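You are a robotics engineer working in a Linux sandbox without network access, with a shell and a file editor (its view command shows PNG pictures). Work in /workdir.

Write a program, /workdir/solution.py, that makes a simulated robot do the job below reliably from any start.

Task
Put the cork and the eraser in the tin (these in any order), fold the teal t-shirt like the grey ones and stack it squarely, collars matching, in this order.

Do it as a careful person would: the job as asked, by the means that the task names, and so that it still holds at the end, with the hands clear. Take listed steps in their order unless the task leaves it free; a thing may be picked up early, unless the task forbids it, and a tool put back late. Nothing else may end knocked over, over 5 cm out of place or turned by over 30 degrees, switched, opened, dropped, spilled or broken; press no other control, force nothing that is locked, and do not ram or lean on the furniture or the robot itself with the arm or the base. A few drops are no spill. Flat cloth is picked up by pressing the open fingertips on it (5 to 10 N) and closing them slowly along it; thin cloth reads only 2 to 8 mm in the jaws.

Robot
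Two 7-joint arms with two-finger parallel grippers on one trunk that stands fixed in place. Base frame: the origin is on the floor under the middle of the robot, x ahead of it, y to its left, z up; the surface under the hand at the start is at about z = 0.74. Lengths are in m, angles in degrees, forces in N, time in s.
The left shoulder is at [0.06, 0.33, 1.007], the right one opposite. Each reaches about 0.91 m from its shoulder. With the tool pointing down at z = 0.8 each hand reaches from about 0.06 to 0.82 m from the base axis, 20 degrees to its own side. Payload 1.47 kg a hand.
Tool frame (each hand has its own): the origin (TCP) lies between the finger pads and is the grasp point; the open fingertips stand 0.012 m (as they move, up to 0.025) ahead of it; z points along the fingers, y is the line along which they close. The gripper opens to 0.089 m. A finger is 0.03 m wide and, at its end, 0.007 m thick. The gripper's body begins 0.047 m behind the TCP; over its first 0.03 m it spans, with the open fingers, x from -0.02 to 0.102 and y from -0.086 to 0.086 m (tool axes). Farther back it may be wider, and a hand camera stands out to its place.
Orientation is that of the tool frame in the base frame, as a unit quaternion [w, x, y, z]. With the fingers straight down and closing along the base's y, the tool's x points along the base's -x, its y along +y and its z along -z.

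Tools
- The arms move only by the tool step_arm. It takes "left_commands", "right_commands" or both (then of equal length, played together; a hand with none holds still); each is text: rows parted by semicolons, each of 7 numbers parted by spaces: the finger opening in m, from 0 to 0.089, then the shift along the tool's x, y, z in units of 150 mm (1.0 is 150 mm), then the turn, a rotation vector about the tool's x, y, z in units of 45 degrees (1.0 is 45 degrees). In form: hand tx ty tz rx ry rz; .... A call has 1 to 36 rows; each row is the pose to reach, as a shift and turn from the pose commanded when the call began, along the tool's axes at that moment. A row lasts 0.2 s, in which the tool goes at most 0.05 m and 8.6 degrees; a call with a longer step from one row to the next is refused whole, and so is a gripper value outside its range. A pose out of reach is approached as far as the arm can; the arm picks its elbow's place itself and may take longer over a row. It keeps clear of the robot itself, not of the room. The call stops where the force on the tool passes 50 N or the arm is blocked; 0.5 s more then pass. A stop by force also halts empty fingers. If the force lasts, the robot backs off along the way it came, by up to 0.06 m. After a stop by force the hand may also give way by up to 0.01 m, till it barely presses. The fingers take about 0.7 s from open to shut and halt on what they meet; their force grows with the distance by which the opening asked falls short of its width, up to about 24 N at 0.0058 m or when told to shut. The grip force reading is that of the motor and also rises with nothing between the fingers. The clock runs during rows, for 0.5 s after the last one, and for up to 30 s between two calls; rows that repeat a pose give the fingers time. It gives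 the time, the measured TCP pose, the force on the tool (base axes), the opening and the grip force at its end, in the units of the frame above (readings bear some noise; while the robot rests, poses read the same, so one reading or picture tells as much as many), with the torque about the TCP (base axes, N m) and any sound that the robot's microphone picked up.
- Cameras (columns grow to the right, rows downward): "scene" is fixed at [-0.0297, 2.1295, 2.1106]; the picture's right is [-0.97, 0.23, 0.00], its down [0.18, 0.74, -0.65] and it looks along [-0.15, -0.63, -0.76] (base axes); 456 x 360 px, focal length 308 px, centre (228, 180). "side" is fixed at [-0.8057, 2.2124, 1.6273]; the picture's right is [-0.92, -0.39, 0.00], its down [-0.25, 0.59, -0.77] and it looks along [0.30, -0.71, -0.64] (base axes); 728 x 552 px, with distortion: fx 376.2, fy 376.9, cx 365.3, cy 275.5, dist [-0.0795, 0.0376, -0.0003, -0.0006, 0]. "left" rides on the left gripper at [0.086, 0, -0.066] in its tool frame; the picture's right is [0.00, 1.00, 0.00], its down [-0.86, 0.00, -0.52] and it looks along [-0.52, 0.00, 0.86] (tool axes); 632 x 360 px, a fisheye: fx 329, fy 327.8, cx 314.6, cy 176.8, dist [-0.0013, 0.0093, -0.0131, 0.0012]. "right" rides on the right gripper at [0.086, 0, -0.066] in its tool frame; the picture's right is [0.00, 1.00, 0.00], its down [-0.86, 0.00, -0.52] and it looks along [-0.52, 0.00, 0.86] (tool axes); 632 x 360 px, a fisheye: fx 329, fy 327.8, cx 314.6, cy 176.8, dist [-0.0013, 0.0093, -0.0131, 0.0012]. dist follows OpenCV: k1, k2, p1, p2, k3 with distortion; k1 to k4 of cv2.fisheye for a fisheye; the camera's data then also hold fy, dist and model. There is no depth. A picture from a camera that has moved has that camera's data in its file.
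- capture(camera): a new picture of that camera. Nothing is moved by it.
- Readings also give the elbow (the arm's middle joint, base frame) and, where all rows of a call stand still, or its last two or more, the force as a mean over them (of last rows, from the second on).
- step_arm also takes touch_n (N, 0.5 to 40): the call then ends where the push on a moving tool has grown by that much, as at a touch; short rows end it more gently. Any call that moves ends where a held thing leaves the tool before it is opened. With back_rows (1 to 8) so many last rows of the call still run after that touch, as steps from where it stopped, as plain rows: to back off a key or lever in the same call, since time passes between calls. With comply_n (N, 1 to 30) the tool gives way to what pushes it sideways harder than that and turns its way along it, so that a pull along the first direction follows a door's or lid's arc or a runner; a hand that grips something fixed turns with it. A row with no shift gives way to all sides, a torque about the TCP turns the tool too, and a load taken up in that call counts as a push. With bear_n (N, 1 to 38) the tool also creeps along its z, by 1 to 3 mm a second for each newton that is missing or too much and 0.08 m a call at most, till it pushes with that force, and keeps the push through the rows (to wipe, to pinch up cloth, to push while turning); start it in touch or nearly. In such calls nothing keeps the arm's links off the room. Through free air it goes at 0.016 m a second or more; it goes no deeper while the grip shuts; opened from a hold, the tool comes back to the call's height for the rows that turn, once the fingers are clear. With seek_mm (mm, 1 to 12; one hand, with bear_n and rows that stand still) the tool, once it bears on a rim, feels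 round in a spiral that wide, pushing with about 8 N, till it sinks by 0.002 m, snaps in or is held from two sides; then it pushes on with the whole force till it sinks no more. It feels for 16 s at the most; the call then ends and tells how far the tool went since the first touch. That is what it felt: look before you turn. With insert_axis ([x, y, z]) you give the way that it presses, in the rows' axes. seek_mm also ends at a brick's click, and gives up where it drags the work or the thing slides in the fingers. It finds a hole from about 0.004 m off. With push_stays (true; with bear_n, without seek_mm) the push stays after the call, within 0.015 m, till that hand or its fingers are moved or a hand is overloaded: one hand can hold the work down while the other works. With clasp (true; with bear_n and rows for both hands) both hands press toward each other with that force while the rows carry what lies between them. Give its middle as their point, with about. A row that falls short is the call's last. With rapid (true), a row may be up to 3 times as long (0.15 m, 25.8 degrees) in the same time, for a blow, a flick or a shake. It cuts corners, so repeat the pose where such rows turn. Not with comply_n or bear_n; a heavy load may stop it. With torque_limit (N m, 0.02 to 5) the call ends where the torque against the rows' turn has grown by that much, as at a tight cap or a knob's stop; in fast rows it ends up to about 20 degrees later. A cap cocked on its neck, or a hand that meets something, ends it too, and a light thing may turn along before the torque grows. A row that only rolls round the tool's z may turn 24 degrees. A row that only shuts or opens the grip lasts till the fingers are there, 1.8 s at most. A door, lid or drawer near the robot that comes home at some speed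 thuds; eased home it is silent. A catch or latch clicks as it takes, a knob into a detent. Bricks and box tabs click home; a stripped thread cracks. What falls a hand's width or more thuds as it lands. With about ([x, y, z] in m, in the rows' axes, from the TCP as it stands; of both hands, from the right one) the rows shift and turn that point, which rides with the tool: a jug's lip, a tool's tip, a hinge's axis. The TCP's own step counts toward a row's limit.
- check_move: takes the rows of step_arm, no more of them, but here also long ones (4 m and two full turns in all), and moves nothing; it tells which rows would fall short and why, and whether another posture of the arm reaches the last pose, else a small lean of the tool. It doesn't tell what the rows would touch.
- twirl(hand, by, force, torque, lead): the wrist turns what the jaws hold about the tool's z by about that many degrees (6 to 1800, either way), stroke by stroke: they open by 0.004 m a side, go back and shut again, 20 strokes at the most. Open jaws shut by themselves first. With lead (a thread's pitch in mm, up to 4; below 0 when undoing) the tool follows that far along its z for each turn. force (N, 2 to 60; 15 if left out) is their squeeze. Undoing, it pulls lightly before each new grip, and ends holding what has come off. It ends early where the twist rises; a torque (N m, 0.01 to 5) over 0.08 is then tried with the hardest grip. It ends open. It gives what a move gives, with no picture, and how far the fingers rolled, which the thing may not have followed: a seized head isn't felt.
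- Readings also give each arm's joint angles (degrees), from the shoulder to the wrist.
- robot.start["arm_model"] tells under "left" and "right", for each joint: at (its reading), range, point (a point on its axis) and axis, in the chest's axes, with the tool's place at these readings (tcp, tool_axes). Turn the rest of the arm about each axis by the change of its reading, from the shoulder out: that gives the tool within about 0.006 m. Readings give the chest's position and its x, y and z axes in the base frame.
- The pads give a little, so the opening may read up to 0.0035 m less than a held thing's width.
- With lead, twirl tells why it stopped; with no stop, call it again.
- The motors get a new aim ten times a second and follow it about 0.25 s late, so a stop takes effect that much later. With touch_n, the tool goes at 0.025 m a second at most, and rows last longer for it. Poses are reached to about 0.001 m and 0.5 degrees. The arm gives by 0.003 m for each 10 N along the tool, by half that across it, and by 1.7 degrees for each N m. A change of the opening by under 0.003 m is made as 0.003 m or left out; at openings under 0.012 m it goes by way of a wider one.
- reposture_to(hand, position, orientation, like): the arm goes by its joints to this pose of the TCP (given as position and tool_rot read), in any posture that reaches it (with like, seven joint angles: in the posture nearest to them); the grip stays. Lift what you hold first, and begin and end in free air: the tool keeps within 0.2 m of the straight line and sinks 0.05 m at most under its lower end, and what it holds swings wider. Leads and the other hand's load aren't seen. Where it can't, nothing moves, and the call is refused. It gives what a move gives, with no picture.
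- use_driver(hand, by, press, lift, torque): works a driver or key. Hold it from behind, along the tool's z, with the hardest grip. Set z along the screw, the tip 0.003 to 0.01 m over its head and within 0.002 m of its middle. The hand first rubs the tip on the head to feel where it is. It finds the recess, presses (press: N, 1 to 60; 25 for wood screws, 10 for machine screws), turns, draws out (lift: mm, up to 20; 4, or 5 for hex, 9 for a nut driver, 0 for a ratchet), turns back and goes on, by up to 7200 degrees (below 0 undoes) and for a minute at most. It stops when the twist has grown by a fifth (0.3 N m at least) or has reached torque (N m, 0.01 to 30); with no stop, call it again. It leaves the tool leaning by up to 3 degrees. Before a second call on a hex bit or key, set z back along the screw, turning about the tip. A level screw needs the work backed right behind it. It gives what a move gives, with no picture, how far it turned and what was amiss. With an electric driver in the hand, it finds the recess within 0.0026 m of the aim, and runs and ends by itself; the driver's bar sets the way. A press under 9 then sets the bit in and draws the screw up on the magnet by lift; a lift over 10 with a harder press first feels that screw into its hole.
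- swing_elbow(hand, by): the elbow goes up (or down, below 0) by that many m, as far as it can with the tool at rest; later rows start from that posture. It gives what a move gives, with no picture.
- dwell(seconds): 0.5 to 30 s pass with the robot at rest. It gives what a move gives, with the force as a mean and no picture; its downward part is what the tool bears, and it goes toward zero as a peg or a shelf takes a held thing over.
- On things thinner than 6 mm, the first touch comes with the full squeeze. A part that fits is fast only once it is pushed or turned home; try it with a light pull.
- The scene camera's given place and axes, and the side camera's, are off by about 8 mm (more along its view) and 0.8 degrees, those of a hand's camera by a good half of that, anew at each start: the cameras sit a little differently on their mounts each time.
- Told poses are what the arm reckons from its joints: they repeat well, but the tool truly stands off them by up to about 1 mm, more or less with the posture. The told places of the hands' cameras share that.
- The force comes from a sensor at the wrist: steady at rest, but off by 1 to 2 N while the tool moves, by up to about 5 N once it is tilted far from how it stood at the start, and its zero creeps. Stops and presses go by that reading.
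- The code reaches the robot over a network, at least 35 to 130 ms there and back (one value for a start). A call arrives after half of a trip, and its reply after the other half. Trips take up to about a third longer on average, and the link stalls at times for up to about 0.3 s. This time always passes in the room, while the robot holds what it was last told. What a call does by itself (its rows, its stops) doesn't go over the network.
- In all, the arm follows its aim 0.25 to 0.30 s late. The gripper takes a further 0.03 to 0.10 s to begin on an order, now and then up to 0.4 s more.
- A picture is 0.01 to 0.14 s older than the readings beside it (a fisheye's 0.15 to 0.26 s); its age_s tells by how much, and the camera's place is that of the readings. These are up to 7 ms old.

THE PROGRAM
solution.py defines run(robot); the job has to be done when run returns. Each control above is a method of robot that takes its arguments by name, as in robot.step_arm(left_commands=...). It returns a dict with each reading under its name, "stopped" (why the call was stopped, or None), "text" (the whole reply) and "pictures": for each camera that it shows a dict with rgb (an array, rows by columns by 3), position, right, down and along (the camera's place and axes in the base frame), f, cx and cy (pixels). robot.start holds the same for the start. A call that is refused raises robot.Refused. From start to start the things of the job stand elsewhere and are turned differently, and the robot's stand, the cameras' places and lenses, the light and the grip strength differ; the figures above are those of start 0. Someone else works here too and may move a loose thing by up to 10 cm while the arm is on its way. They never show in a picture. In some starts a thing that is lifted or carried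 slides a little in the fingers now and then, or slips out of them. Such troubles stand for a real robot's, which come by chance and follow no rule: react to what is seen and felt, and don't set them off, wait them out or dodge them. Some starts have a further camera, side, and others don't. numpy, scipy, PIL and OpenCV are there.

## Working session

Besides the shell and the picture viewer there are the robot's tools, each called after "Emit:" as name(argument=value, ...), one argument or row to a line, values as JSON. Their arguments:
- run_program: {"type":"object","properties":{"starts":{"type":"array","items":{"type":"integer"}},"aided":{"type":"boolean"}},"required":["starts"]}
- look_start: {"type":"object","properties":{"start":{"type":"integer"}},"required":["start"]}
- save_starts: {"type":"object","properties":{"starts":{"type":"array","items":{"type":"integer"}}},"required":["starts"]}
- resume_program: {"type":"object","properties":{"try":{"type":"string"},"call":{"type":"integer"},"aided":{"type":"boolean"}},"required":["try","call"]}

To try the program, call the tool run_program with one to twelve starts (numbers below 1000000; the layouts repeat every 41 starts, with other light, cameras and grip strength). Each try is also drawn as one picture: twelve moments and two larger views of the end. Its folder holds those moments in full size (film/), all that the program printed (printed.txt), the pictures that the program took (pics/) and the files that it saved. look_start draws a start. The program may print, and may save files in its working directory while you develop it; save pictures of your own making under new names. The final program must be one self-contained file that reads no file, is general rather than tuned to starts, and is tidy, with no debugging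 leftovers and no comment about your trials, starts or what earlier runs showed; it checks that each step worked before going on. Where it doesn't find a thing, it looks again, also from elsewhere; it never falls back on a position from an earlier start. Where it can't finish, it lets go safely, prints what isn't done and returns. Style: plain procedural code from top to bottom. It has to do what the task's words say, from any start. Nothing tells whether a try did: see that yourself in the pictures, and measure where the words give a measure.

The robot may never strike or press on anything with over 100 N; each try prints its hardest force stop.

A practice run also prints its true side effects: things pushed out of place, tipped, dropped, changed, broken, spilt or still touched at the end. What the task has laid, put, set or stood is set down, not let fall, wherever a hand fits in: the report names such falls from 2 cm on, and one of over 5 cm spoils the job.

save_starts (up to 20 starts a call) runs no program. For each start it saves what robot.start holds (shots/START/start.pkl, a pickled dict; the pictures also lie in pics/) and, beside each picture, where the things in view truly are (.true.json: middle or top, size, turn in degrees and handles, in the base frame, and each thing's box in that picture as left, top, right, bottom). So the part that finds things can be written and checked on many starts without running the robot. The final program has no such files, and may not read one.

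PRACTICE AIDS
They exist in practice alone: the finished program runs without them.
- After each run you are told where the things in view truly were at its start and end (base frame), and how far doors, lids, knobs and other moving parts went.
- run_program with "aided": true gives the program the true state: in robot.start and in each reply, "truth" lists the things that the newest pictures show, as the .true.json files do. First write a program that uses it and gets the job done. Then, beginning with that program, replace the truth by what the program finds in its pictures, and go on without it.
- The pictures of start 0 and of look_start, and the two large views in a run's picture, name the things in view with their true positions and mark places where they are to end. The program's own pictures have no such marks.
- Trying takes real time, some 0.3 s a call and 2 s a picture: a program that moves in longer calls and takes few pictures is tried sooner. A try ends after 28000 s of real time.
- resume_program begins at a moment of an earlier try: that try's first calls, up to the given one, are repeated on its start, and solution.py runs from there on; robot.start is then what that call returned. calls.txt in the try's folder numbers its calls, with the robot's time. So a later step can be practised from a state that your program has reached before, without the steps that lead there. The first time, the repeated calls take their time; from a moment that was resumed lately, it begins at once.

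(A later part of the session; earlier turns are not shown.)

```bash
cd /workdir; sed -n 460,900p solution.py
```

```text
    """The clearly seen pixels of the teal shirt's edge, and each pixel's distance inside that edge."""
    teal = cv2.resize(view["colours"][..., 1] - view["colours"][..., 0], None, fx=3, fy=3) > 1
    contours = cv2.findContours(teal.astype(np.uint8), cv2.RETR_EXTERNAL, cv2.CHAIN_APPROX_NONE)[0]
    inside = np.zeros(teal.shape, np.uint8)
    edge = np.zeros((0, 2))
    if contours:
        contour = max(contours, key=cv2.contourArea)
        cv2.drawContours(inside, [contour], 0, 1, -1)
        edge = (contour[::4, 0] - 1) / 3
    depth = np.subtract(*(np.minimum(cv2.distanceTransform(part, cv2.DIST_L2, 0), 900) for part in (inside, 1 - inside)))
    depth = cv2.resize(depth - 0.5 * np.sign(depth), view["clear"].shape[::-1], interpolation=cv2.INTER_AREA) / 3
    return edge[sample(view["clear"], edge) > 0.99], depth


def calibrate(pictures, place, axes):
    """The camera's error on its mount: the fingers have to show where they are, and the shirt alike in all pictures.

    place and axes are the tool's for the first picture.
    """
    edges = [teal_edge(picture) for picture in pictures]
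    ends = finger_ends(pictures)
    fingers = place + np.array([[0.0132, -0.0495, 0.012], [0.0132, 0.0495, 0.012]]) @ axes.T
    pairs = [(i, j) for i in range(len(pictures)) for j in range(len(pictures)) if i != j]
    spread = np.repeat([0.004, 0.007] + [0.0005, 0.0015] * len(pictures), 3)

    def landings(x):
        views = [mounted(picture, x[:6] + own) for picture, own in zip(pictures, x[6:].reshape(-1, 6))]
        return [project(views[j], on_level(views[i], edges[i][0], 0.0025)) for i, j in pairs]

    def misfit(x, used):
        parts = [0.4 * np.arcsinh(sample(edges[j][1], pixels[keep])) for (_, j), pixels, keep in zip(pairs, landings(x), used)]
        if ends is not None:
            parts.append((project(mounted(pictures[0], x[:6]), fingers) - ends).ravel() / 0.7)
        return np.concatenate(parts + [x / spread])

    x = np.zeros(len(spread))
    for reach in (25, 3):
        used = [(sample(pictures[j]["clear"], pixels) > 0.99) & (np.abs(sample(edges[j][1], pixels)) < reach)
                for (_, j), pixels in zip(pairs, landings(x))]
        x = least_squares(misfit, x, x_scale=spread, args=(used,)).x
    return x[:6]


# ---------------------------------------------------------------- finding things

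def hues(view):
    """How red and how yellow each pixel is."""
    return view["tone"][..., :2] - view["tone"][..., 1:]


def mat_hue(views):
    """The hue of the mat, from a band round the shirt."""
    bands = [hues(view)[np.abs(teal_edge(view)[1] + 14) < 8] for view in views]
    return np.nanmedian(np.concatenate(bands), axis=0)


def spot(views, name, near=None):
    """The middle and the long way of the cork or the eraser: close to near, or else on the mat. None if it is not seen."""
    best = None
    for view in views:
        red, yellow = np.moveaxis(np.nan_to_num(hues(view) - room["mat"], nan=-1), -1, 0)
        if name == "cork":
            tint, height = np.where(red > -0.03, yellow / 0.37, 0), 0.018
        else:
            tint, height = np.where((red > 0.06) & (yellow < 0), (red - yellow) / 0.45, 0), 0.009
        mask = cv2.morphologyEx((tint > 0.55).astype(np.uint8), cv2.MORPH_OPEN, np.ones((5, 5), np.uint8))
        like_mat = ((np.abs(red) < 0.07) & (np.abs(yellow) < 0.12)).astype(float)
        for contour in cv2.findContours(mask, cv2.RETR_EXTERNAL, cv2.CHAIN_APPROX_NONE)[0]:
            pixels = contour[:, 0].astype(float)
            rim = on_level(view, pixels, height)[:, :2].astype(np.float32)
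            middle, size, angle = cv2.minAreaRect(rim)
            strong = np.median(sample(tint, (pixels + pixels.mean(0)) / 2)) > 0.7
            if not (strong and 0.015 < min(size) < 0.042 and max(size) < 0.075 and cv2.contourArea(rim) > 3.5e-4):
                continue
            ring = project(view, above(middle, 0) + [rot("z", a)[:, 0] * 0.04 for a in range(0, 360, 15)])
            rank = sample(like_mat, ring).mean() - 6 * max(abs(middle[1] - room["middle"][1]) - 0.37, 0)
            if near is not None:
                rank += max(1.5 - np.linalg.norm(middle - near) / 0.11, 0)
            if rank > (best["rank"] if best else 0.35):
                best = {"middle": np.array(middle), "yaw": angle + 90 * (size[1] > size[0]), "rank": rank}
    return best


def find_tin(view, near, reach):
    """The middle and the long way of the tin, by the four straight edges of its rim. None if it is not seen."""
    cell, (a, b), best = 0.003, (27, 16), None
    for yaw in range(0, 180, 4):
        grey, xy = plan_view(view, 0.02, near, yaw, reach + 0.09, cell)
        along, across = (slope / np.hypot(slope, 0.08) for slope in np.nan_to_num(np.gradient(grey)))
        ends = cv2.dilate(np.abs(cv2.blur(along, (int(1.6 * b), 1))), np.ones((3, 1), np.uint8))
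        sides = cv2.dilate(np.abs(cv2.blur(across, (1, int(1.6 * a)))), np.ones((1, 3), np.uint8))
        score = (ends[:-2 * a, b:-b] * ends[2 * a:, b:-b] * sides[a:-a, :-2 * b] * sides[a:-a, 2 * b:]) ** 0.25
        i, j = np.unravel_index(score.argmax(), score.shape)
        if score[i, j] > (best["score"] if best else 0.6):
            best = {"middle": xy[i + a, j + b], "yaw": yaw, "score": score[i, j]}
    return best


def folded_outline(length, width):
    """Points round a folded t-shirt and round its collar, and at each the way to the darker side."""
    half = [(-0.5, 0), (-0.5, -0.38), (-0.43, -0.48), (0.39, -0.5), (0.44, -0.33), (0.28, -0.27), (0.2, -0.17), (0.16, -0.06)]
    corners = np.array(half + [(u, -v) for u, v in half[::-1]]) * [length, width]
    points, ways = [], []
    for i, (a, b) in enumerate(zip(corners[:-1], corners[1:])):
        side = np.linalg.norm(b - a)
        count = int(side / (0.0015 if 4 <= i <= 10 else 0.003))
        points += list(np.linspace(a, b, count, endpoint=False))
        ways += [np.array([b[1] - a[1], a[0] - b[0]]) / side] * count
    return np.array(points), np.array(ways)


def find_pile(views, near, reach, size):
    """The top shirt of the pile: its middle, the way to its collar, its size and its height. None if it is not seen.

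    size is a first guess; the height takes two views.
    """
    points, ways = folded_outline(*size)
    cell = 0.003
    border = int(size[0] / 2 / cell) + 3
    kernel = np.zeros((2 * border + 1, 2 * border + 1, 2), np.float32)
    np.add.at(kernel, tuple((np.round(points / cell).astype(int) + border).T), -ways)
    guesses = []
    for yaw, zoom in itertools.product(range(-180, 180, 5), (0.96, 1, 1.04)):
        score = 0
        for view in views:
            grey, xy = plan_view(view, 0.035, near, yaw, reach + 0.12, zoom * cell)
            slopes = np.nan_to_num(np.gradient(grey))
            slopes /= np.sqrt((slopes ** 2).sum(0) + 0.012 ** 2)
            score = score + cv2.filter2D(slopes[0], -1, kernel[..., 0]) + cv2.filter2D(slopes[1], -1, kernel[..., 1])
        guesses.append((score.max(), *xy[np.unravel_index(score.argmax(), score.shape)], yaw, 0.035, zoom, zoom))
    greys = [view["tone"].mean(2) for view in views]
    unit = np.array([0.004, 0.004, 2, 0.005, 0.03, 0.03])

    def misfit(x, start):
        px, py, yaw, height, *scale = start + x * unit
        rims = [np.pad((points * scale + off * ways) @ flat(yaw).T, ((0, 0), (0, 1))) + above((px, py), height)
                for off in (-0.0025, 0.0025)]
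        match = 0
        for view, grey in zip(views, greys):
            light, dark = (sample(grey, project(view, rim)) for rim in rims)
            match += np.tanh(np.nan_to_num(light - dark) / 0.1).mean()
        return 0.002 * (x[3:] ** 2).sum() - match / len(views)

    best, options = None, {"initial_simplex": np.vstack([np.zeros(6), np.eye(6)]), "xatol": 0.03}
    for start in np.array(sorted(guesses)[-8:])[:, 1:]:
        fit = minimize(misfit, np.zeros(6), (start,), "Nelder-Mead", options=options)
        if -fit.fun > (best["score"] if best else 0.45):
            px, py, yaw, height, *scale = start + fit.x * unit
            best = {"middle": np.array([px, py]), "yaw": wrap(yaw), "height": height,
                    "size": np.multiply(scale, size), "score": -fit.fun}
    return best


def find_wall(views, pile):
    """The y of the wall: just behind the table's long edge beyond the pile, else just behind the pile."""
    corner = pile["middle"][1] - np.abs(flat(pile["yaw"])[1]) @ pile["size"] / 2
    edge = 0
    for view in views:
        grey, xy = plan_view(view, 0, np.array([pile["middle"][0] + 0.1, corner]), 0, 0.22, 0.002)
        edge = edge + np.median(np.abs(np.nan_to_num(np.gradient(grey, axis=1))), axis=0) / len(views)
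    edge[(xy[0, :, 1] > corner - 0.01) | (xy[0, :, 1] < corner - 0.13)] = 0
    return xy[0, edge.argmax(), 1] - 0.012 if edge.max() > 0.008 else corner - 0.02


def cloth_outline(views, height):
    return np.concatenate([on_level(view, teal_edge(view)[0], height)[:, :2] for view in views])


def cloth_in(views, height, yaw=0.0, straight=0.5, guides=(-1, 1)):
    """The shirt as it lies, in a frame from the middle of its rear end along roughly yaw. None unless both ends are seen.

    straight is the part of its length, from the rear, whose sides are straight; guides are the sides that set the yaw.
    """
    rim = cloth_outline(views, height)
    if len(rim) < 200:
        return None
    for _ in range(3):
        u, v = (rim @ flat(yaw)).T
        rear, front = np.percentile(u, [2, 99.5])
        body = (u > rear + 0.03) & (u < rear + straight * (front - rear))
        middle = np.percentile(v[body], [5, 95]).mean() if body.any() else 0
        sides = {sign: body & (sign * (v - middle) > 0.04) for sign in (-1, 1)}
        if min(side.sum() for side in sides.values()) < 15:
            return None
        right, left = (np.median(v[side]) for side in sides.values())
        origin = flat(yaw) @ [np.median(u[u < rear + 0.01]), (left + right) / 2]
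        yaw += np.mean([heading([1, np.polyfit(u[sides[sign]], v[sides[sign]], 1)[0]]) for sign in guides])
    own = (rim - origin) @ flat(yaw)
    length, ends = np.percentile(own[:, 0], 99.5), own[np.abs(own[:, 1]) < 0.04, 0]
    if not ((ends < 0.3 * length).any() and (ends > 0.7 * length).any()):
        return None
    return {"origin": origin, "yaw": yaw, "length": length, "half": (left - right) / 2, "rim": own, "height": height}


def at(cloth, u, v):
    """The place u along the cloth and v to the left of its middle line."""
    return cloth["origin"] + flat(cloth["yaw"]) @ [u, v]


def middle_of(cloth):
    return at(cloth, cloth["length"] / 2, 0)


def side_of(cloth, sign, u, reach=0.015):
    """How far out the cloth's edge lies on that side, around u."""
    rim = cloth["rim"]
    near = sign * rim[np.abs(rim[:, 0] - u) < reach, 1]
    return np.percentile(near[near > 0], 90) if (near > 0).any() else cloth["half"]


def end_of(cloth, v, reach=0.015):
    """How far the cloth's front end lies along it, around v."""
    rim = cloth["rim"]
    near = rim[(np.abs(rim[:, 1] - v) < reach) & (rim[:, 0] > 0.6 * cloth["length"]), 0]
    return np.percentile(near, 90) if len(near) else cloth["length"]


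def tip_of(cloth, sign):
    """The outermost point on that side."""
    return cloth["rim"][np.argsort(-sign * cloth["rim"][:, 1])[:3]].mean(0)


def still_there(view, cloth):
    """Whether the view shows the cloth's edge where it was measured."""
    seen = (cloth_outline([view], cloth["height"]) - cloth["origin"]) @ flat(cloth["yaw"])
    seen = seen[np.linalg.norm(at(cloth, 0, 0) + seen @ flat(cloth["yaw"]).T - view["eye"][:2], axis=1) < 0.2]
    gaps = np.linalg.norm(seen[:, None] - cloth["rim"], axis=2).min(1)
    return len(seen) > 20 and np.median(gaps) < 0.008


# ---------------------------------------------------------------- looking round

def survey(robot):
    """Calibrate the hands' cameras, find the pile and the wall, and give the views taken.

    The right hand does the looking, unless its camera is washed out.
    """
    first = {hand: developed(robot.start["pictures"][hand]) for hand in HANDS}
    for hand in HANDS:
        arm[hand]["sees"] = (first[hand]["colours"].max(2) > 250).mean() < 0.35
        arm[hand]["fix"] = calibrate([first[hand]], arm[hand]["place"], arm[hand]["axes"])
    hand = room["looker"] = "right" if arm["right"]["sees"] else "left"
    place, axes = arm[hand]["place"], arm[hand]["axes"]
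    centres, radii = balls("right", arm["right"]["joints"][None])
    room["wall"] = (centres[0, :, 1] - radii).min()

    views = [first[hand], look(robot, np.array([0.47, 0.22]), -90, 0.42, 8), look(robot, np.array([0.51, 0.03]), -180, 0.45)]
    rim = cloth_outline(views[1:], 0)
    if len(rim) < 300:
        raise Stuck("the teal t-shirt is not in sight")
    room["middle"] = np.percentile(rim, [1, 99], axis=0).mean(0)
    views.append(look(robot, room["middle"] + [0.02, -0.37], -270, 0.42, 8))
    arm[hand]["fix"] = calibrate(views, place, axes)
    views = [mounted(view, arm[hand]["fix"]) for view in views]
    room["mat"] = mat_hue(views)

    room["shirt"] = cloth_in(views[1:], 0.0025) or measure(robot, room["middle"], 0.44, 0.0025)
    beside, size = room["middle"] + [-0.04, -0.42], np.array([0.495 * room["shirt"]["length"], 1.1 * room["shirt"]["half"]])
    rough = find_pile(views[-1:], beside, 0.2, size)
    views += locate_pile(robot, rough["middle"], rough["size"]) if rough else locate_pile(robot, beside, size)
    room["wall"] = find_wall(views[-3:], room["pile"])
    beyond = room["middle"] + [0.15, -0.35]
    room["tin"] = find_tin(views[-1], beyond, 0.25) or find_tin(views[-3], beyond, 0.25)
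    return views


def locate_pile(robot, near, size):
    """Look for the pile around near, measure it from two places above it, and give the two views."""
    aim = near
    for shift in ((0.1, 0.04), (-0.08, 0.04), (0, 0.1), (0.03, 0), (0, 0)):
        views = [look(robot, aim + [along, 0], -270, 0.34, 8) for along in (-0.03, 0.07)]
        pile = find_pile(views, aim, 0.18, size)
        if pile and np.abs(pile["middle"] - aim).max() < 0.05:
            room["pile"] = pile
            return views
        aim = pile["middle"] if pile else near + shift
    raise Stuck("the pile of grey shirts is not in sight")


def locate_tin(robot):
    """Find the tin from above, and give the view."""
    near = room["tin"]["middle"] if room["tin"] else room["middle"] + [0.2, -0.35]
    looks = (((0, 0.01), -180, 0.3), ((-0.04, 0.04), -270, 0.42), ((0, 0.2), -180, 0.42), ((-0.2, 0.1), -270, 0.42))
    for shift, yaw, height in looks:
        view = look(robot, near + shift, yaw, height, 8)
        room["tin"] = find_tin(view, near + shift, 0.2)
        if room["tin"]:
            return view
    raise Stuck("the tin is not in sight")


def search(robot, name, near):
    """Look for the cork or the eraser, first where it was and then all round the shirt."""
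    round_shirt = [((-0.14, -0.2), -270), ((-0.14, 0.22), -90), ((-0.12, -0.2), -120),
                   ((-0.08, 0), -180), ((0.12, -0.28), -180), ((0.12, 0.15), -180)]
    places = [] if near is None else [(near, -180), (near, -90)]
    for xy, yaw in places + [(room["middle"] + shift, yaw) for shift, yaw in round_shirt]:
        thing = spot([look(robot, np.maximum(xy, [0.3, room["wall"] + 0.2]), yaw, 0.38)], name, near)
        if thing:
            return thing
    raise Stuck(f"the {name} is not in sight")


# ---------------------------------------------------------------- the cork and the eraser

def grips_for(hand, name, thing, goal):
    """Ways to take the thing and to set it down at goal, with the same lean so that it lands as it stood; the handiest first.

    The hand leans toward its shoulder to reach far, and is turned about and leans away from it to reach near.
    """
    def lean(xy, yaw):
        return leaning(hand, above(xy, 0.05), down(yaw), down(yaw)[:, 1])[1]

    def outward(xy):
        return heading(shoulder(hand) - above(xy, 0))

    xy, pile = thing["middle"], room["pile"]["middle"]
    if name == "cork":
        choices = [(outward(xy) + turn, 0.06, abs(turn) / 10) for turn in (0, -35, 35, -70, 70)]
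    else:
        choices = [(outward(xy) + wrap(thing["yaw"] + turn - outward(xy), 180), opening, cost)
                   for turn, opening, cost in ((0, 0.055, 0), (90, 0.07, 20))]
    past_pile = [min(goal[0], pile[0] + 0.17), max(goal[1], pile[1] + 0.17, min(xy[1], pile[1] + 0.3))]
    grips = []
    for yaw, opening, cost in choices:
        for about, turn in itertools.product((0, 180), (0, -30, 30)):
            pitch = max(lean(xy, yaw), lean(goal, outward(goal) + turn), about / 12)
            take, put = down(yaw + about, pitch), down(outward(goal) + turn, pitch)
            height = (0.007 if name == "cork" else 0.005) + 0.015 * np.sin(np.radians(pitch))
            way = [pose(above(xy, 0.11), take, opening), pose(above(xy, height), take, 0.03)[:2] + (opening,)]
            way += [pose(above(point, height + 0.042), axes, 0) for point, axes in ((xy, take), (past_pile, put), (goal, put))]
            if pitch < 34:
                grips.append({"hand": hand, "goal": goal, "way": way, "height": height, "opening": opening,
                              "cost": pitch + cost + (about + abs(turn)) / 8})
    return sorted(grips, key=lambda grip: grip["cost"])


def best_grip(robot, name, thing, goal):
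    """The grip that brings the thing to goal; what is awkward for the right hand, the left one sets beside the shirt for it."""
    handover = room["middle"] + [-0.1, 0.215 * np.sign(thing["middle"][1] - room["middle"][1])]
    rated = []
    for hand, other, place in (("right", "left", goal), ("left", "right", handover)):
        if hand == "right" or np.linalg.norm(thing["middle"] - handover) > 0.04:
            rest(robot, other)
            for grip in grips_for(hand, name, thing, place):
                rated.append((plan({hand: grip["way"]})[0], grip))
                if rated[-1][0] < 0.05:
                    return grip
    if not rated:
        raise Stuck(f"the {name} is out of reach")
    return min(rated, key=lambda option: option[0])[1]


def set_down(robot, hand, xy, height):
    """Lower the held thing till it stands, and let go. False, still holding it, if it meets something higher up."""
    axes = arm[hand]["axes"]
    if move(robot, {hand: [pose(above(xy, height + 0.008), axes, 0)]}, step=0.004, touch_n=3):
        move(robot, {hand: [pose(above(xy, height - 0.008), axes, 0)]}, step=0.002, touch_n=2.5)
    if tips_of(hand)[2] > TABLE + height + 0.013 and arm[hand]["width"] > 0.012:
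        move(robot, {hand: [here(hand, 0.02 * UP)]})
        return False
    move(robot, {hand: [here(hand, opening=arm[hand]["width"] + 0.014)]}, wait=1)
    move(robot, {hand: [here(hand, 0.03 * UP)]}, step=0.015)
    return True


def glance(robot, hand, name, thing):
    """The thing as this hand's camera sees it now, or None; as it was last seen if that camera is washed out."""
    return spot([snap(robot, hand)], name, thing["middle"]) if arm[hand]["sees"] else thing


def carry(robot, name, thing, goal):
    """One try at bringing the thing to goal. Gives the place to look for it afterwards."""
    for _ in range(4):
        grip, xy = best_grip(robot, name, thing, goal), thing["middle"]
        hand = grip["hand"]
        get_ready(robot, {hand: grip["way"]})
        move(robot, {hand: grip["way"][:1]}, wait=2)
        thing = glance(robot, hand, name, thing)
        if thing is None:
            return xy
        if np.linalg.norm(thing["middle"] - xy) < 0.015:
            break
    else:
        return thing["middle"]

    taking, lifted = ((place + level(thing["middle"] - xy), axes, opening) for place, axes, opening in grip["way"][1:3])
    xy, way = thing["middle"], [lifted, *grip["way"][3:]]
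    move(robot, {hand: [(taking[0] + 0.04 * UP, *taking[1:])]})
    thing = glance(robot, hand, name, thing)
    if thing and np.linalg.norm(thing["middle"] - xy) > 0.012:
        return thing["middle"]
    if not move(robot, {hand: [taking]}, step=0.005, touch_n=4):
        return xy
    move(robot, {hand: [here(hand, opening=0)]})
    if arm[hand]["width"] < 0.012:
        move(robot, {hand: [here(hand, opening=grip["opening"])]})
        return xy

    if nears_wall(spaced({hand: [here(hand), *way]}, 0.03), 0.02):
        way[0] = (way[0][0] + 0.07 * UP, *way[0][1:])
        get_ready(robot, {hand: way})
    move(robot, {hand: way}, step=0.03)
    if arm[hand]["width"] < 0.012:
        return tips_of(hand)[:2]
    floor = 0.004 if hand == "right" else 0
    if np.linalg.norm(tips_of(hand)[:2] - grip["goal"]) < 0.01:
        if set_down(robot, hand, grip["goal"], grip["height"] + floor):
            return grip["goal"]
        move(robot, {hand: way[1:2]}, step=0.03)
    move(robot, {hand: [lifted]}, step=0.03)
    if not set_down(robot, hand, xy, grip["height"] + 0.004):
        raise Stuck(f"there is no free place for the {name}")
    return xy


def in_tin(thing):
    offset = (thing["middle"] - room["tin"]["middle"]) @ flat(room["tin"]["yaw"])
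    return abs(offset[0]) < 0.078 and abs(offset[1]) < 0.043


def stow(robot, name, other, views, view):
    """Put the thing into the tin, at the end that the other one leaves free, and see that it lies there.

    views show the mat and view the tin; the newest view of the tin is given back.
    """
    thing = spot(views, name) or search(robot, name, None)
    for _ in range(8):
        middle, along = room["tin"]["middle"], flat(room["tin"]["yaw"])[:, 0]
        taken = spot([view], other, middle)
        side = -np.sign((taken["middle"] - middle) @ along) if taken and in_tin(taken) else -np.sign(along[1] + 1e-6)
        near = carry(robot, name, thing, middle + 0.034 * side * along)
        view = locate_tin(robot)
        thing = spot([view], name, near)
        if thing and in_tin(thing):
            return view
        thing = search(robot, name, near)
    raise Stuck(f"the {name} did not get into the tin")


# ---------------------------------------------------------------- handling cloth
```

```bash
cd /workdir; sed -n 900,1330p solution.py
```

```text
# ---------------------------------------------------------------- handling cloth

def edge_grip(edge, way, camera, opening, dip=4, clear=0.004, splay=0):
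    """A pinch of the cloth's edge: one finger stands clear of it on the mat, the other on the cloth.

    way points from the edge into the cloth and camera to the side for the hand's camera;
    dip lowers the outer finger, and splay leans the hand to its camera's side.
    """
    yaw = heading(way) + (90 if flat(heading(way))[:, 1] @ camera < 0 else -90)
    grip = {"edge": edge, "way": way, "level": down(yaw, -splay), "opening": opening, "depth": opening - clear,
            "open at": edge + (opening / 2 - clear) * way, "shut at": edge + (opening - clear) * way}
    grip["axes"] = rolled(grip, -dip)
    return grip


def rolled(grip, angle):
    """The grip's axes with the fingers swung back toward the edge."""
    return Rotation.from_rotvec(np.cross(UP, level(grip["way"])) * angle, degrees=True).as_matrix() @ grip["level"]


def approach(grip, height):
    return pose(above(grip["open at"], height), grip["axes"], grip["opening"])


def hover(hand, grip):
    tips = above(grip["open at"], 0.1)
    return pose(tips, leaning(hand, tips, grip["axes"], SIDEWAYS)[0], grip["opening"])


def press(robot, hands, force):
    """Let the hands sink till they bear on what is under them. False if they do not."""
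    for _ in range(4):
        play(robot, {hand: [here(hand)] * 6 for hand in hands}, bear_n=force)
        if all(arm[hand]["force"][2] > force - 1.6 for hand in hands):
            return True
    return False


def pinch(robot, grips, thickness):
    """Press the open fingers on the cloth and close them, the inner one staying in its place. True if all hold cloth."""
    if not (move(robot, {hand: [approach(grip, thickness + 0.03)] for hand, grip in grips.items()}, wait=1)
            and move(robot, {hand: [approach(grip, thickness)] for hand, grip in grips.items()}, step=0.015, wait=1)):
        return False
    press(robot, grips, 6)
    closed = np.minimum(np.arange(1, 11) / 8, 1)
    play(robot, {hand: [here(hand, f * level(grip["way"]) * grip["opening"] / 2, (1 - f) * grip["opening"]) for f in closed]
                 for hand, grip in grips.items()}, bear_n=6)
    return all(holds(hand) for hand in grips)


def holds(hand):
    return arm[hand]["asked"] == 0 and arm[hand]["width"] > 0.0008


def unpinch(robot, grips):
    """Undo a pinch on the spot, the outer finger spreading the edge out again."""
    spread = {hand: level(grip["way"]) * (grip["opening"] - arm[hand]["asked"]) / 2 for hand, grip in grips.items()}
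    move(robot, {hand: [here(hand, 0.003 * UP - spread[hand], grip["opening"])] for hand, grip in grips.items()}, wait=2)
    move(robot, {hand: [here(hand, 0.008 * UP)] for hand in grips})
    move(robot, {hand: [here(hand, -0.6 * grip["opening"] * level(grip["way"]))] for hand, grip in grips.items()}, step=0.012)
    rise(robot, grips)


def follow(robot, rows, undo):
    """Carry the cloth along the rows, the first being the present pose, and go on as long as one hand has it.

    If the arms are held up, or a hand loses the cloth within undo rows, it is laid back instead: then False.
    """
    last, done = len(next(iter(rows.values()))) - 1, 0
    for _ in range(4):
        if done == last or play(robot, {hand: r[done + 1:] for hand, r in rows.items()}) or not room["stop"]:
            break
        gaps = sum(np.linalg.norm([row[0] - arm[hand]["place"] for row in r], axis=1) for hand, r in rows.items())
        done = int(gaps.argmin())
        held = [holds(hand) for hand in rows]
        if "left the tool" not in room["stop"] or (done < undo and not all(held)):
            play(robot, {hand: r[done::-1] for hand, r in rows.items()})
            return False
        if not any(held):
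            break
    return True


def arch(start, end, first_axes, last_axes, count, style):
    """Poses that take pinched cloth over a crease: up and down like a roof, so that it neither drags nor pleats."""
    span = np.linalg.norm((end - start)[:2])
    turn = Rotation.from_matrix(last_axes @ first_axes.T).as_rotvec()
    poses = []
    for f in np.arange(1, count + 1) / count:
        lift = ((1.1 * f * span) ** -8 + (style["fall"] * (1 - f) * span + 1e-6) ** -8 + style["ceiling"] ** -8) ** -0.125
        axes = Rotation.from_rotvec(turn * max(f - 0.3, 0) / 0.7).as_matrix() @ first_axes
        poses.append(pose(start + f * (end - start) + lift * UP, axes, 0))
    return poses


def release(robot, strokes):
    """Open the fingers and stroke the pinched edge out with them."""
    move(robot, {hand: [here(hand, opening=0.026)] for hand in strokes}, wait=2)
    move(robot, {hand: [here(hand, stroke + 0.002 * UP)] for hand, stroke in strokes.items()}, step=0.012)
    move(robot, {hand: [here(hand, 0.03 * UP)] for hand in strokes}, step=0.015)
    rise(robot, strokes)


def way_over(hand, grip, goal, style):
    """The fingertips' place and axes where a fold begins, after any tug, and where it ends."""
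    way, tug = level(grip["way"]), style["tug"]
    start, end = above(grip["shut at"], 0.014 if tug else 0.003) - tug * way, goal - grip["depth"] * way
    for angle in (style["roll"], 0):
        axes, lean = leaning(hand, end + STROKE * way, rolled(grip, angle), SIDEWAYS)
        if lean == 0:
            break
    return (start, leaning(hand, start, grip["axes"], SIDEWAYS)[0] if tug else grip["axes"]), (end, axes)


def fold_ways(grips, goals, style):
    """The hands' whole ways through a fold, to choose postures by."""
    ways = {}
    for hand, grip in grips.items():
        (start, first), (end, last) = way_over(hand, grip, goals[hand], style)
        far = end + STROKE * level(grip["way"])
        ways[hand] = [hover(hand, grip), approach(grip, 0), pose(start, first, 0), *arch(start, end, first, last, 8, style),
                      pose(far, last, 0), pose(far + 0.09 * UP, last, 0)]
    return ways


def lay_over(robot, cloth, grips, goals, style):
    """Pinch the edges and lay them over to their goals. It gives up if the cloth has moved or is not held."""
    for hand in set(HANDS) - set(grips):
        rest(robot, hand)
    get_ready(robot, fold_ways(grips, goals, style))
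    if not still_there(snap(robot, max(grips)), cloth):
        return
    if not pinch(robot, grips, cloth["height"] + 0.005):
        return unpinch(robot, grips)
    keys = {hand: way_over(hand, grip, goals[hand], style) for hand, grip in grips.items()}
    if style["tug"]:
        move(robot, {hand: [pose(*start, 0)] for hand, (start, _) in keys.items()}, step=0.008, turn=3)
    count = 10 + int(max(np.linalg.norm(end[0] - start[0]) for start, end in keys.values()) / 0.017)
    rows = {hand: [here(hand), *arch(tips_of(hand), end, arm[hand]["axes"], axes, count, style)]
            for hand, (_, (end, axes)) in keys.items()}
    if not (all(holds(hand) for hand in grips) and follow(robot, rows, 0.7 * count)):
        return unpinch(robot, grips)
    release(robot, {hand: STROKE * level(grip["way"]) for hand, grip in grips.items()})


def slide(robot, stops, height):
    """Press the open right hand on the cloth from this height and slide it; each stop is a place and the turn made by then."""
    path = stops[:1]
    for (start, before), (goal, after) in zip(stops, stops[1:]):
        count = int(abs(after - before) // 60) + int(np.linalg.norm(goal - start) > 0.002 or after != before)
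        path += [(start + f * (goal - start), before + f * (after - before)) for f in np.arange(1, count + 1) / max(count, 1)]
    rest(robot, "left")
    options = []
    for yaw in (0, -90, -180, -270):
        way = [pose(above(xy, height), down(yaw + turn), 0.087) for xy, turn in path]
        way.insert(0, (way[0][0] + 0.09 * UP, *way[0][1:]))
        options.append((plan({"right": way})[0] + 0.01 * (yaw % 180 > 0), way))
    way = min(options, key=lambda option: option[0])[1]
    get_ready(robot, {"right": way})
    move(robot, {"right": [(way[1][0] + 0.02 * UP, *way[1][1:])]}, wait=1)
    move(robot, {"right": way[1:2]}, step=0.01, wait=1)
    if press(robot, ["right"], 4):
        for place, axes, opening in way[2:]:
            place = np.append(place[:2], arm["right"]["place"][2])
            move(robot, {"right": [(place, axes, opening)]}, step=0.008, turn=5, bear_n=4)
    move(robot, {"right": [here("right", 0.03 * UP)]}, step=0.015)


# ---------------------------------------------------------------- folding the shirt

def measure(robot, xy, lens, *shape):
    """Measure the shirt from right above it, looking from other places too if need be; shape is passed on to cloth_in."""
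    for yaw, higher in ((-180, 0), (-180, 0), (-165, 0.04), (-195, 0.08)):
        view = look(robot, xy - [0.015, 0], yaw, min(lens + higher, 0.48))
        rim = cloth_outline([view], 0)
        middle = np.percentile(rim, [1, 99], axis=0).mean(0) if len(rim) else room["middle"]
        cloth = cloth_in([view], *shape)
        if cloth and np.linalg.norm(middle - xy) < 0.05:
            return cloth
        xy = middle
    raise Stuck("the teal t-shirt does not lie as it should")


def measure_again(robot, shirt, guides):
    return measure(robot, middle_of(shirt), 0.44, 0.004, shirt["yaw"], 0.5, guides)


def fold_sleeve(robot, shirt):
    """Lay the right sleeve onto the back, so that it ends up under its side and cannot turn over later."""
    for _ in range(4):
        u, v = tip_of(shirt, -1)
        if -v < shirt["half"] + 0.04:
            return shirt
        along, left = flat(shirt["yaw"]).T
        goals = {"right": above(at(shirt, u - 0.005, -2 * (shirt["half"] + 0.012) - v), 0.017)}
        choices = [{"right": edge_grip(at(shirt, u - 0.005, v), left, camera, 0.034, clear=0)} for camera in (along, -along)]
        lay_over(robot, shirt, min(choices, key=lambda grips: plan(fold_ways(grips, goals, SIDE_FOLD))[0]), goals, SIDE_FOLD)
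        shirt = measure_again(robot, shirt, (-1, 1))
    raise Stuck("the sleeve does not fold in")


def fold_side(robot, shirt, sign, keep):
    """Lay the left (sign 1) or right side over the back, so that the shirt keeps this width.

    One hand takes the hem's corner, the other the sleeve's tip if it lies outside, else the side's upper part.
    The corner goes a little further, so that the collar's half will cover the hem.
    """
    far, near = HANDS[::sign]
    for _ in range(4):
        crease = keep - shirt["half"]
        along, left = flat(shirt["yaw"]).T
        u, v = np.abs(tip_of(shirt, sign))
        spots = {near: (0.02, side_of(shirt, sign, 0.02), 0.004, 0.008)}
        if u > 0.55 * shirt["length"] and v > max(spots[near][1], crease) + 0.04:
            spots[far] = (u - 0.005, v, -0.002, -0.012)
        else:
            spots[far] = (0.75 * shirt["length"], side_of(shirt, sign, 0.75 * shirt["length"]), 0.003, 0.002)
        spots = {hand: place for hand, place in spots.items() if place[1] > crease + 0.022}
        if not spots:
            return shirt
        grips, goals = {}, {}
        for hand, (u, v, clear, further) in spots.items():
            opening, height = min(0.034, v - crease - 0.005), 0.03 if hand == far and sign < 0 else 0.017
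            grips[hand] = edge_grip(at(shirt, u, sign * v), -sign * left, -along, opening, clear=clear)
            goals[hand] = above(at(shirt, u, sign * (2 * crease - v - further)), height)
        lay_over(robot, shirt, grips, goals, SIDE_FOLD)
        shirt = measure_again(robot, shirt, (-sign,))
    raise Stuck("the t-shirt's side does not fold in")


def fold_collar(robot, strip):
    """Roll the collar's end over onto the hem, and give the bundle.

    The strip is slid into reach for the pinch, and drawn out again so that the hem clears the table's edge and the trunk.
    """
    full, tug = strip["length"], END_FOLD["tug"]
    for _ in range(5):
        along, left = flat(strip["yaw"]).T
        collar = at(strip, strip["length"], 0)[0]
        if collar > 0.724:
            start = at(strip, 0.11, 0)
            strip["origin"] = at(strip, 0.719 - collar, 0)
            slide(robot, [(start, 0), (at(strip, 0.11, 0), 0)], 0.008)
        else:
            crease = strip["length"] - 0.525 * full
            middle = (side_of(strip, 1, full - 0.05) - side_of(strip, -1, full - 0.05)) / 2
            grips, goals = {}, {}
            for hand, sign in zip(HANDS, (1, -1)):
                u = end_of(strip, middle + sign * 0.068) - 0.002
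                grips[hand] = edge_grip(at(strip, u, middle + sign * 0.068), -along, sign * left, 0.04, 3, 0.004, 8)
                goals[hand] = above(at(strip, 2 * crease - u + tug, sign * 0.068 + 0.003), 0.026)
            lay_over(robot, strip, grips, goals, END_FOLD)
            cloth = measure(robot, at(strip, 0.1 + tug, 0), 0.36, 0.015, strip["yaw"] + 180, 0.8)
            if cloth["length"] < 0.6 * full:
                return cloth
        strip = measure_again(robot, strip, (-1, 1))
        if strip["length"] < full - 0.03:
            break
    raise Stuck("the t-shirt does not fold in half")


def fold(robot):
    width = room["pile"]["size"][1] - 0.002
    shirt = measure(robot, middle_of(room["shirt"]), 0.44, 0.0025, room["shirt"]["yaw"])
    room["hem"] = shirt["origin"][0]
    shirt = fold_side(robot, shirt, 1, shirt["half"] + width / 2)
    shirt = fold_sleeve(robot, shirt)
    shirt = fold_side(robot, shirt, -1, width)
    return fold_collar(robot, shirt)


# ---------------------------------------------------------------- stacking

def stage(robot, bundle):
    """Slide the bundle beside the pile, its collar pointing nearly the same way.

    The hand presses a little toward the collar, so that the top layer's free end does not swing out in the turn.
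    """
    pile = room["pile"]
    goal, yaw = pile["middle"] + flat(pile["yaw"] - 13)[:, 1] * 0.34, pile["yaw"] - 25
    for _ in range(4):
        start, turn = middle_of(bundle), wrap(yaw - bundle["yaw"])
        if np.linalg.norm(start - goal) < 0.03 and abs(turn) < 9:
            return bundle
        inward = np.maximum(start, [room["hem"] + 0.12, -1])
        stops = ((start, 0), (inward, 0), (goal, turn))
        slide(robot, [(xy + 0.02 * flat(bundle["yaw"] + turned)[:, 0], 1.04 * turned) for xy, turned in stops], 0.02)
        bundle = measure(robot, goal, 0.34, 0.015, yaw, 0.8)
    raise Stuck("the folded t-shirt does not slide to the pile")


def haul(bundle, grips, roll, stroke):
    """The hands' ways that lift the bundle over the pile's edge and draw it out on top.

    The left hand leans by roll to reach; the last two poses stroke the pinched edge out and leave it.
    """
    pile = room["pile"]
    turn = pile["yaw"] - bundle["yaw"]
    left = flat(pile["yaw"])[:, 1]
    top = pile["height"] + 0.009
    ways = {}
    for hand, angle, lead, out in (("left", roll, 0.006 + 0.001 * (roll - 44), stroke), ("right", 32, -0.005, 0.025)):
        grip = grips[hand]
        start, back = grip["shut at"], grip["way"]
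        end = pile["middle"] + flat(turn) @ (start - middle_of(bundle)) + lead * left
        axes = rot("z", turn) @ rolled(grip, angle)
        low = 0.014 + np.abs(axes[2, :2]) @ [0.015, 0.011] + max(angle - 45, 0) * 0.0007
        path = ((0.13, 0.09), (0.06, 0.09), (0.012, 0.05), (0, low), (-out, low + 0.008))
        way = [pose(above(start - 0.02 * back, 0.06), grip["axes"], 0),
               pose(above(start - 0.06 * back, top + 0.055), grip["level"], 0)]
        way += [pose(above(end + v * left, top + over), axes, 0) for v, over in path]
        ways[hand] = way + [(way[-1][0] + 0.03 * UP - 0.04 * axes[:, 2], axes, 0)]
    return ways


def best_haul(bundle):
    """The grips on the bundle's side, and the ways onto the pile, that suit the arms best."""
    along, left = flat(bundle["yaw"]).T
    options = []
    for roll, stroke in ((44, 0.02), (49, 0.02), (49, 0.008), (54, 0.008), (58, 0)):
        for splays in ((14, 12), (9, 17), (19, 9)):
            spots = zip(HANDS, (0.032, bundle["length"] - 0.048), (-along, along), splays)
            grips = {hand: edge_grip(at(bundle, u, -side_of(bundle, -1, u)), left, camera, 0.054, 8, 0.005, splay)
                     for hand, u, camera, splay in spots}
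            ways = haul(bundle, grips, roll, stroke)
            ways = {hand: [approach(grips[hand], 0.1), approach(grips[hand], 0), *ways[hand]] for hand in HANDS}
            fault = plan(ways)[0]
            if fault == 0:
                return grips, ways
            options.append((fault + 0.03 * len(options), grips, ways))
    return min(options, key=lambda option: option[0])[1:]


def smooth_edge(robot, ways):
    """Let go of the bundle on the pile, stroke its pinched edge out, pat it flat and leave it."""
    move(robot, {hand: [here(hand, 0.007 * UP, 0.03)] for hand in HANDS}, wait=3)
    stroked, clear = ({hand: way[i][:2] for hand, way in ways.items()} for i in (-2, -1))
    stroke = ((stroked, 0, 0.03, 0.01), (clear, 0, 0.03, 0.015))
    pat = ((stroked, 0.035, 0.02, 0.02), (stroked, -0.011, 0.02, 0.012), (clear, 0, 0.02, 0.015))
    for poses, lift, opening, step in stroke + pat:
        move(robot, {hand: [(place + lift * UP, axes, opening)] for hand, (place, axes) in poses.items()}, step=step)
    rise(robot, HANDS)
    move(robot, {"left": [(arm["left"]["place"] + [0, 0.15, 0.03], rot("z", 15) @ arm["left"]["axes"], 0.02)]})


def draw_on(robot, bundle):
    """Pinch the bundle's side with both hands and draw it onto the pile. False if it has not left the mat."""
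    grips, ways = best_haul(bundle)
    get_ready(robot, ways)
    if not still_there(snap(robot, "right"), bundle):
        return False
    if pinch(robot, grips, 0.018):
        move(robot, {hand: [here(hand, 0.015 * UP)] for hand in HANDS}, step=0.01)
        rows = spaced({hand: [here(hand), *way[2:-2]] for hand, way in ways.items()}, 0.022, 6)
        if all(holds(hand) for hand in HANDS) and follow(robot, rows, 5):
            smooth_edge(robot, ways)
            return True
    unpinch(robot, grips)
    return False


def lies_squarely(robot):
    """Whether the bundle lies on the pile with its size and its edges within 2.5 cm of the pile's."""
    pile = room["pile"]
    for shift in ((0, 0), (0.03, 0.05)):
        bundle = cloth_in([look(robot, pile["middle"] + shift, -270, 0.4, 4)], pile["height"] + 0.024, pile["yaw"], 0.8)
        if bundle:
            offset = np.abs((middle_of(bundle) - pile["middle"]) @ flat(pile["yaw"]))
            skew = np.radians(abs(wrap(bundle["yaw"] - pile["yaw"]))) * pile["size"][::-1] / 2
            misfit = np.abs([bundle["length"], 2 * bundle["half"]] - (pile["size"] + 0.01))
            return max(*(offset + skew + misfit / 2), *misfit) < 0.025
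    return False


def stack(robot, bundle):
    locate_pile(robot, room["pile"]["middle"], room["pile"]["size"])
    for _ in range(4):
        bundle = stage(robot, bundle)
        if draw_on(robot, bundle):
            break
        bundle = measure(robot, middle_of(bundle), 0.34, 0.015, bundle["yaw"], 0.8)
    else:
        raise Stuck("the folded t-shirt cannot be pinched")
    if not lies_squarely(robot):
        raise Stuck("the t-shirt does not lie squarely on the pile")


# ---------------------------------------------------------------- the job

def let_go(robot):
    """Set down what the hands still hold, and take them clear."""
    for hand in HANDS:
        if holds(hand):
            move(robot, {hand: [here(hand, (TABLE + 0.005 - tips_of(hand)[2]) * UP)]}, step=0.005, touch_n=3)
            move(robot, {hand: [here(hand, opening=arm[hand]["width"] + 0.025)]}, wait=2)
    rise(robot, HANDS, 0.16)
    for hand in HANDS:
        rest(robot, hand)


def begin(robot):
    room.clear()
    room["chest"] = np.array(robot.start["chest position"], float)
    for hand in HANDS:
        arm[hand] = {"model": robot.start["arm_model"][hand], "asked": OPEN}
    note(robot.start)


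def run(robot):
    begin(robot)
    to_do = ["put the cork in the tin", "put the eraser in the tin", "fold the teal t-shirt", "stack it on the grey ones"]
    try:
        views = survey(robot)
        view = stow(robot, "cork", "eraser", views, locate_tin(robot))
        to_do.pop(0)
        stow(robot, "eraser", "cork", views, view)
        to_do.pop(0)
        bundle = fold(robot)
        to_do.pop(0)
        stack(robot, bundle)
        to_do.pop(0)
    except Exception as why:
        print(f"Stopped: {why}. Not done: {'; '.join(to_do)}.")
    let_go(robot)
```

```bash
cd /workdir; cmp solution.py runs/073_start780506/solution.py && echo same; cp solution.py dev/solution_073.py; python3 - <<'E'
import glob,random
used={int(d.split('start')[1]) for d in glob.glob('/workdir/runs/*start*')}
done={int(d.split('start')[1])%41 for d in glob.glob('/workdir/runs/073_start*')}
print(sorted(done))
random.seed(20281)
rest=[l for l in range(41) if l not in done]; random.shuffle(rest)
out=[]
for l in rest:
    while True:
        n=random.randrange(2500,24000)*41+l
        if n not in used: break
    out.append(n)
for i in range(0,len(out),12): print(out[i:i+12])
E
```

```text
same
[3, 5, 6, 10, 13, 16, 21, 23, 30, 33, 38, 40]
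[150034, 624766, 467272, 217899, 813252, 813263, 786201, 886193, 432523, 561581, 156135, 456618]
[149773, 539121, 535863, 924656, 885117, 591702, 500268, 968873, 175983, 303092, 553409, 696813]
[633446, 107496, 335327, 497803, 153051]
```

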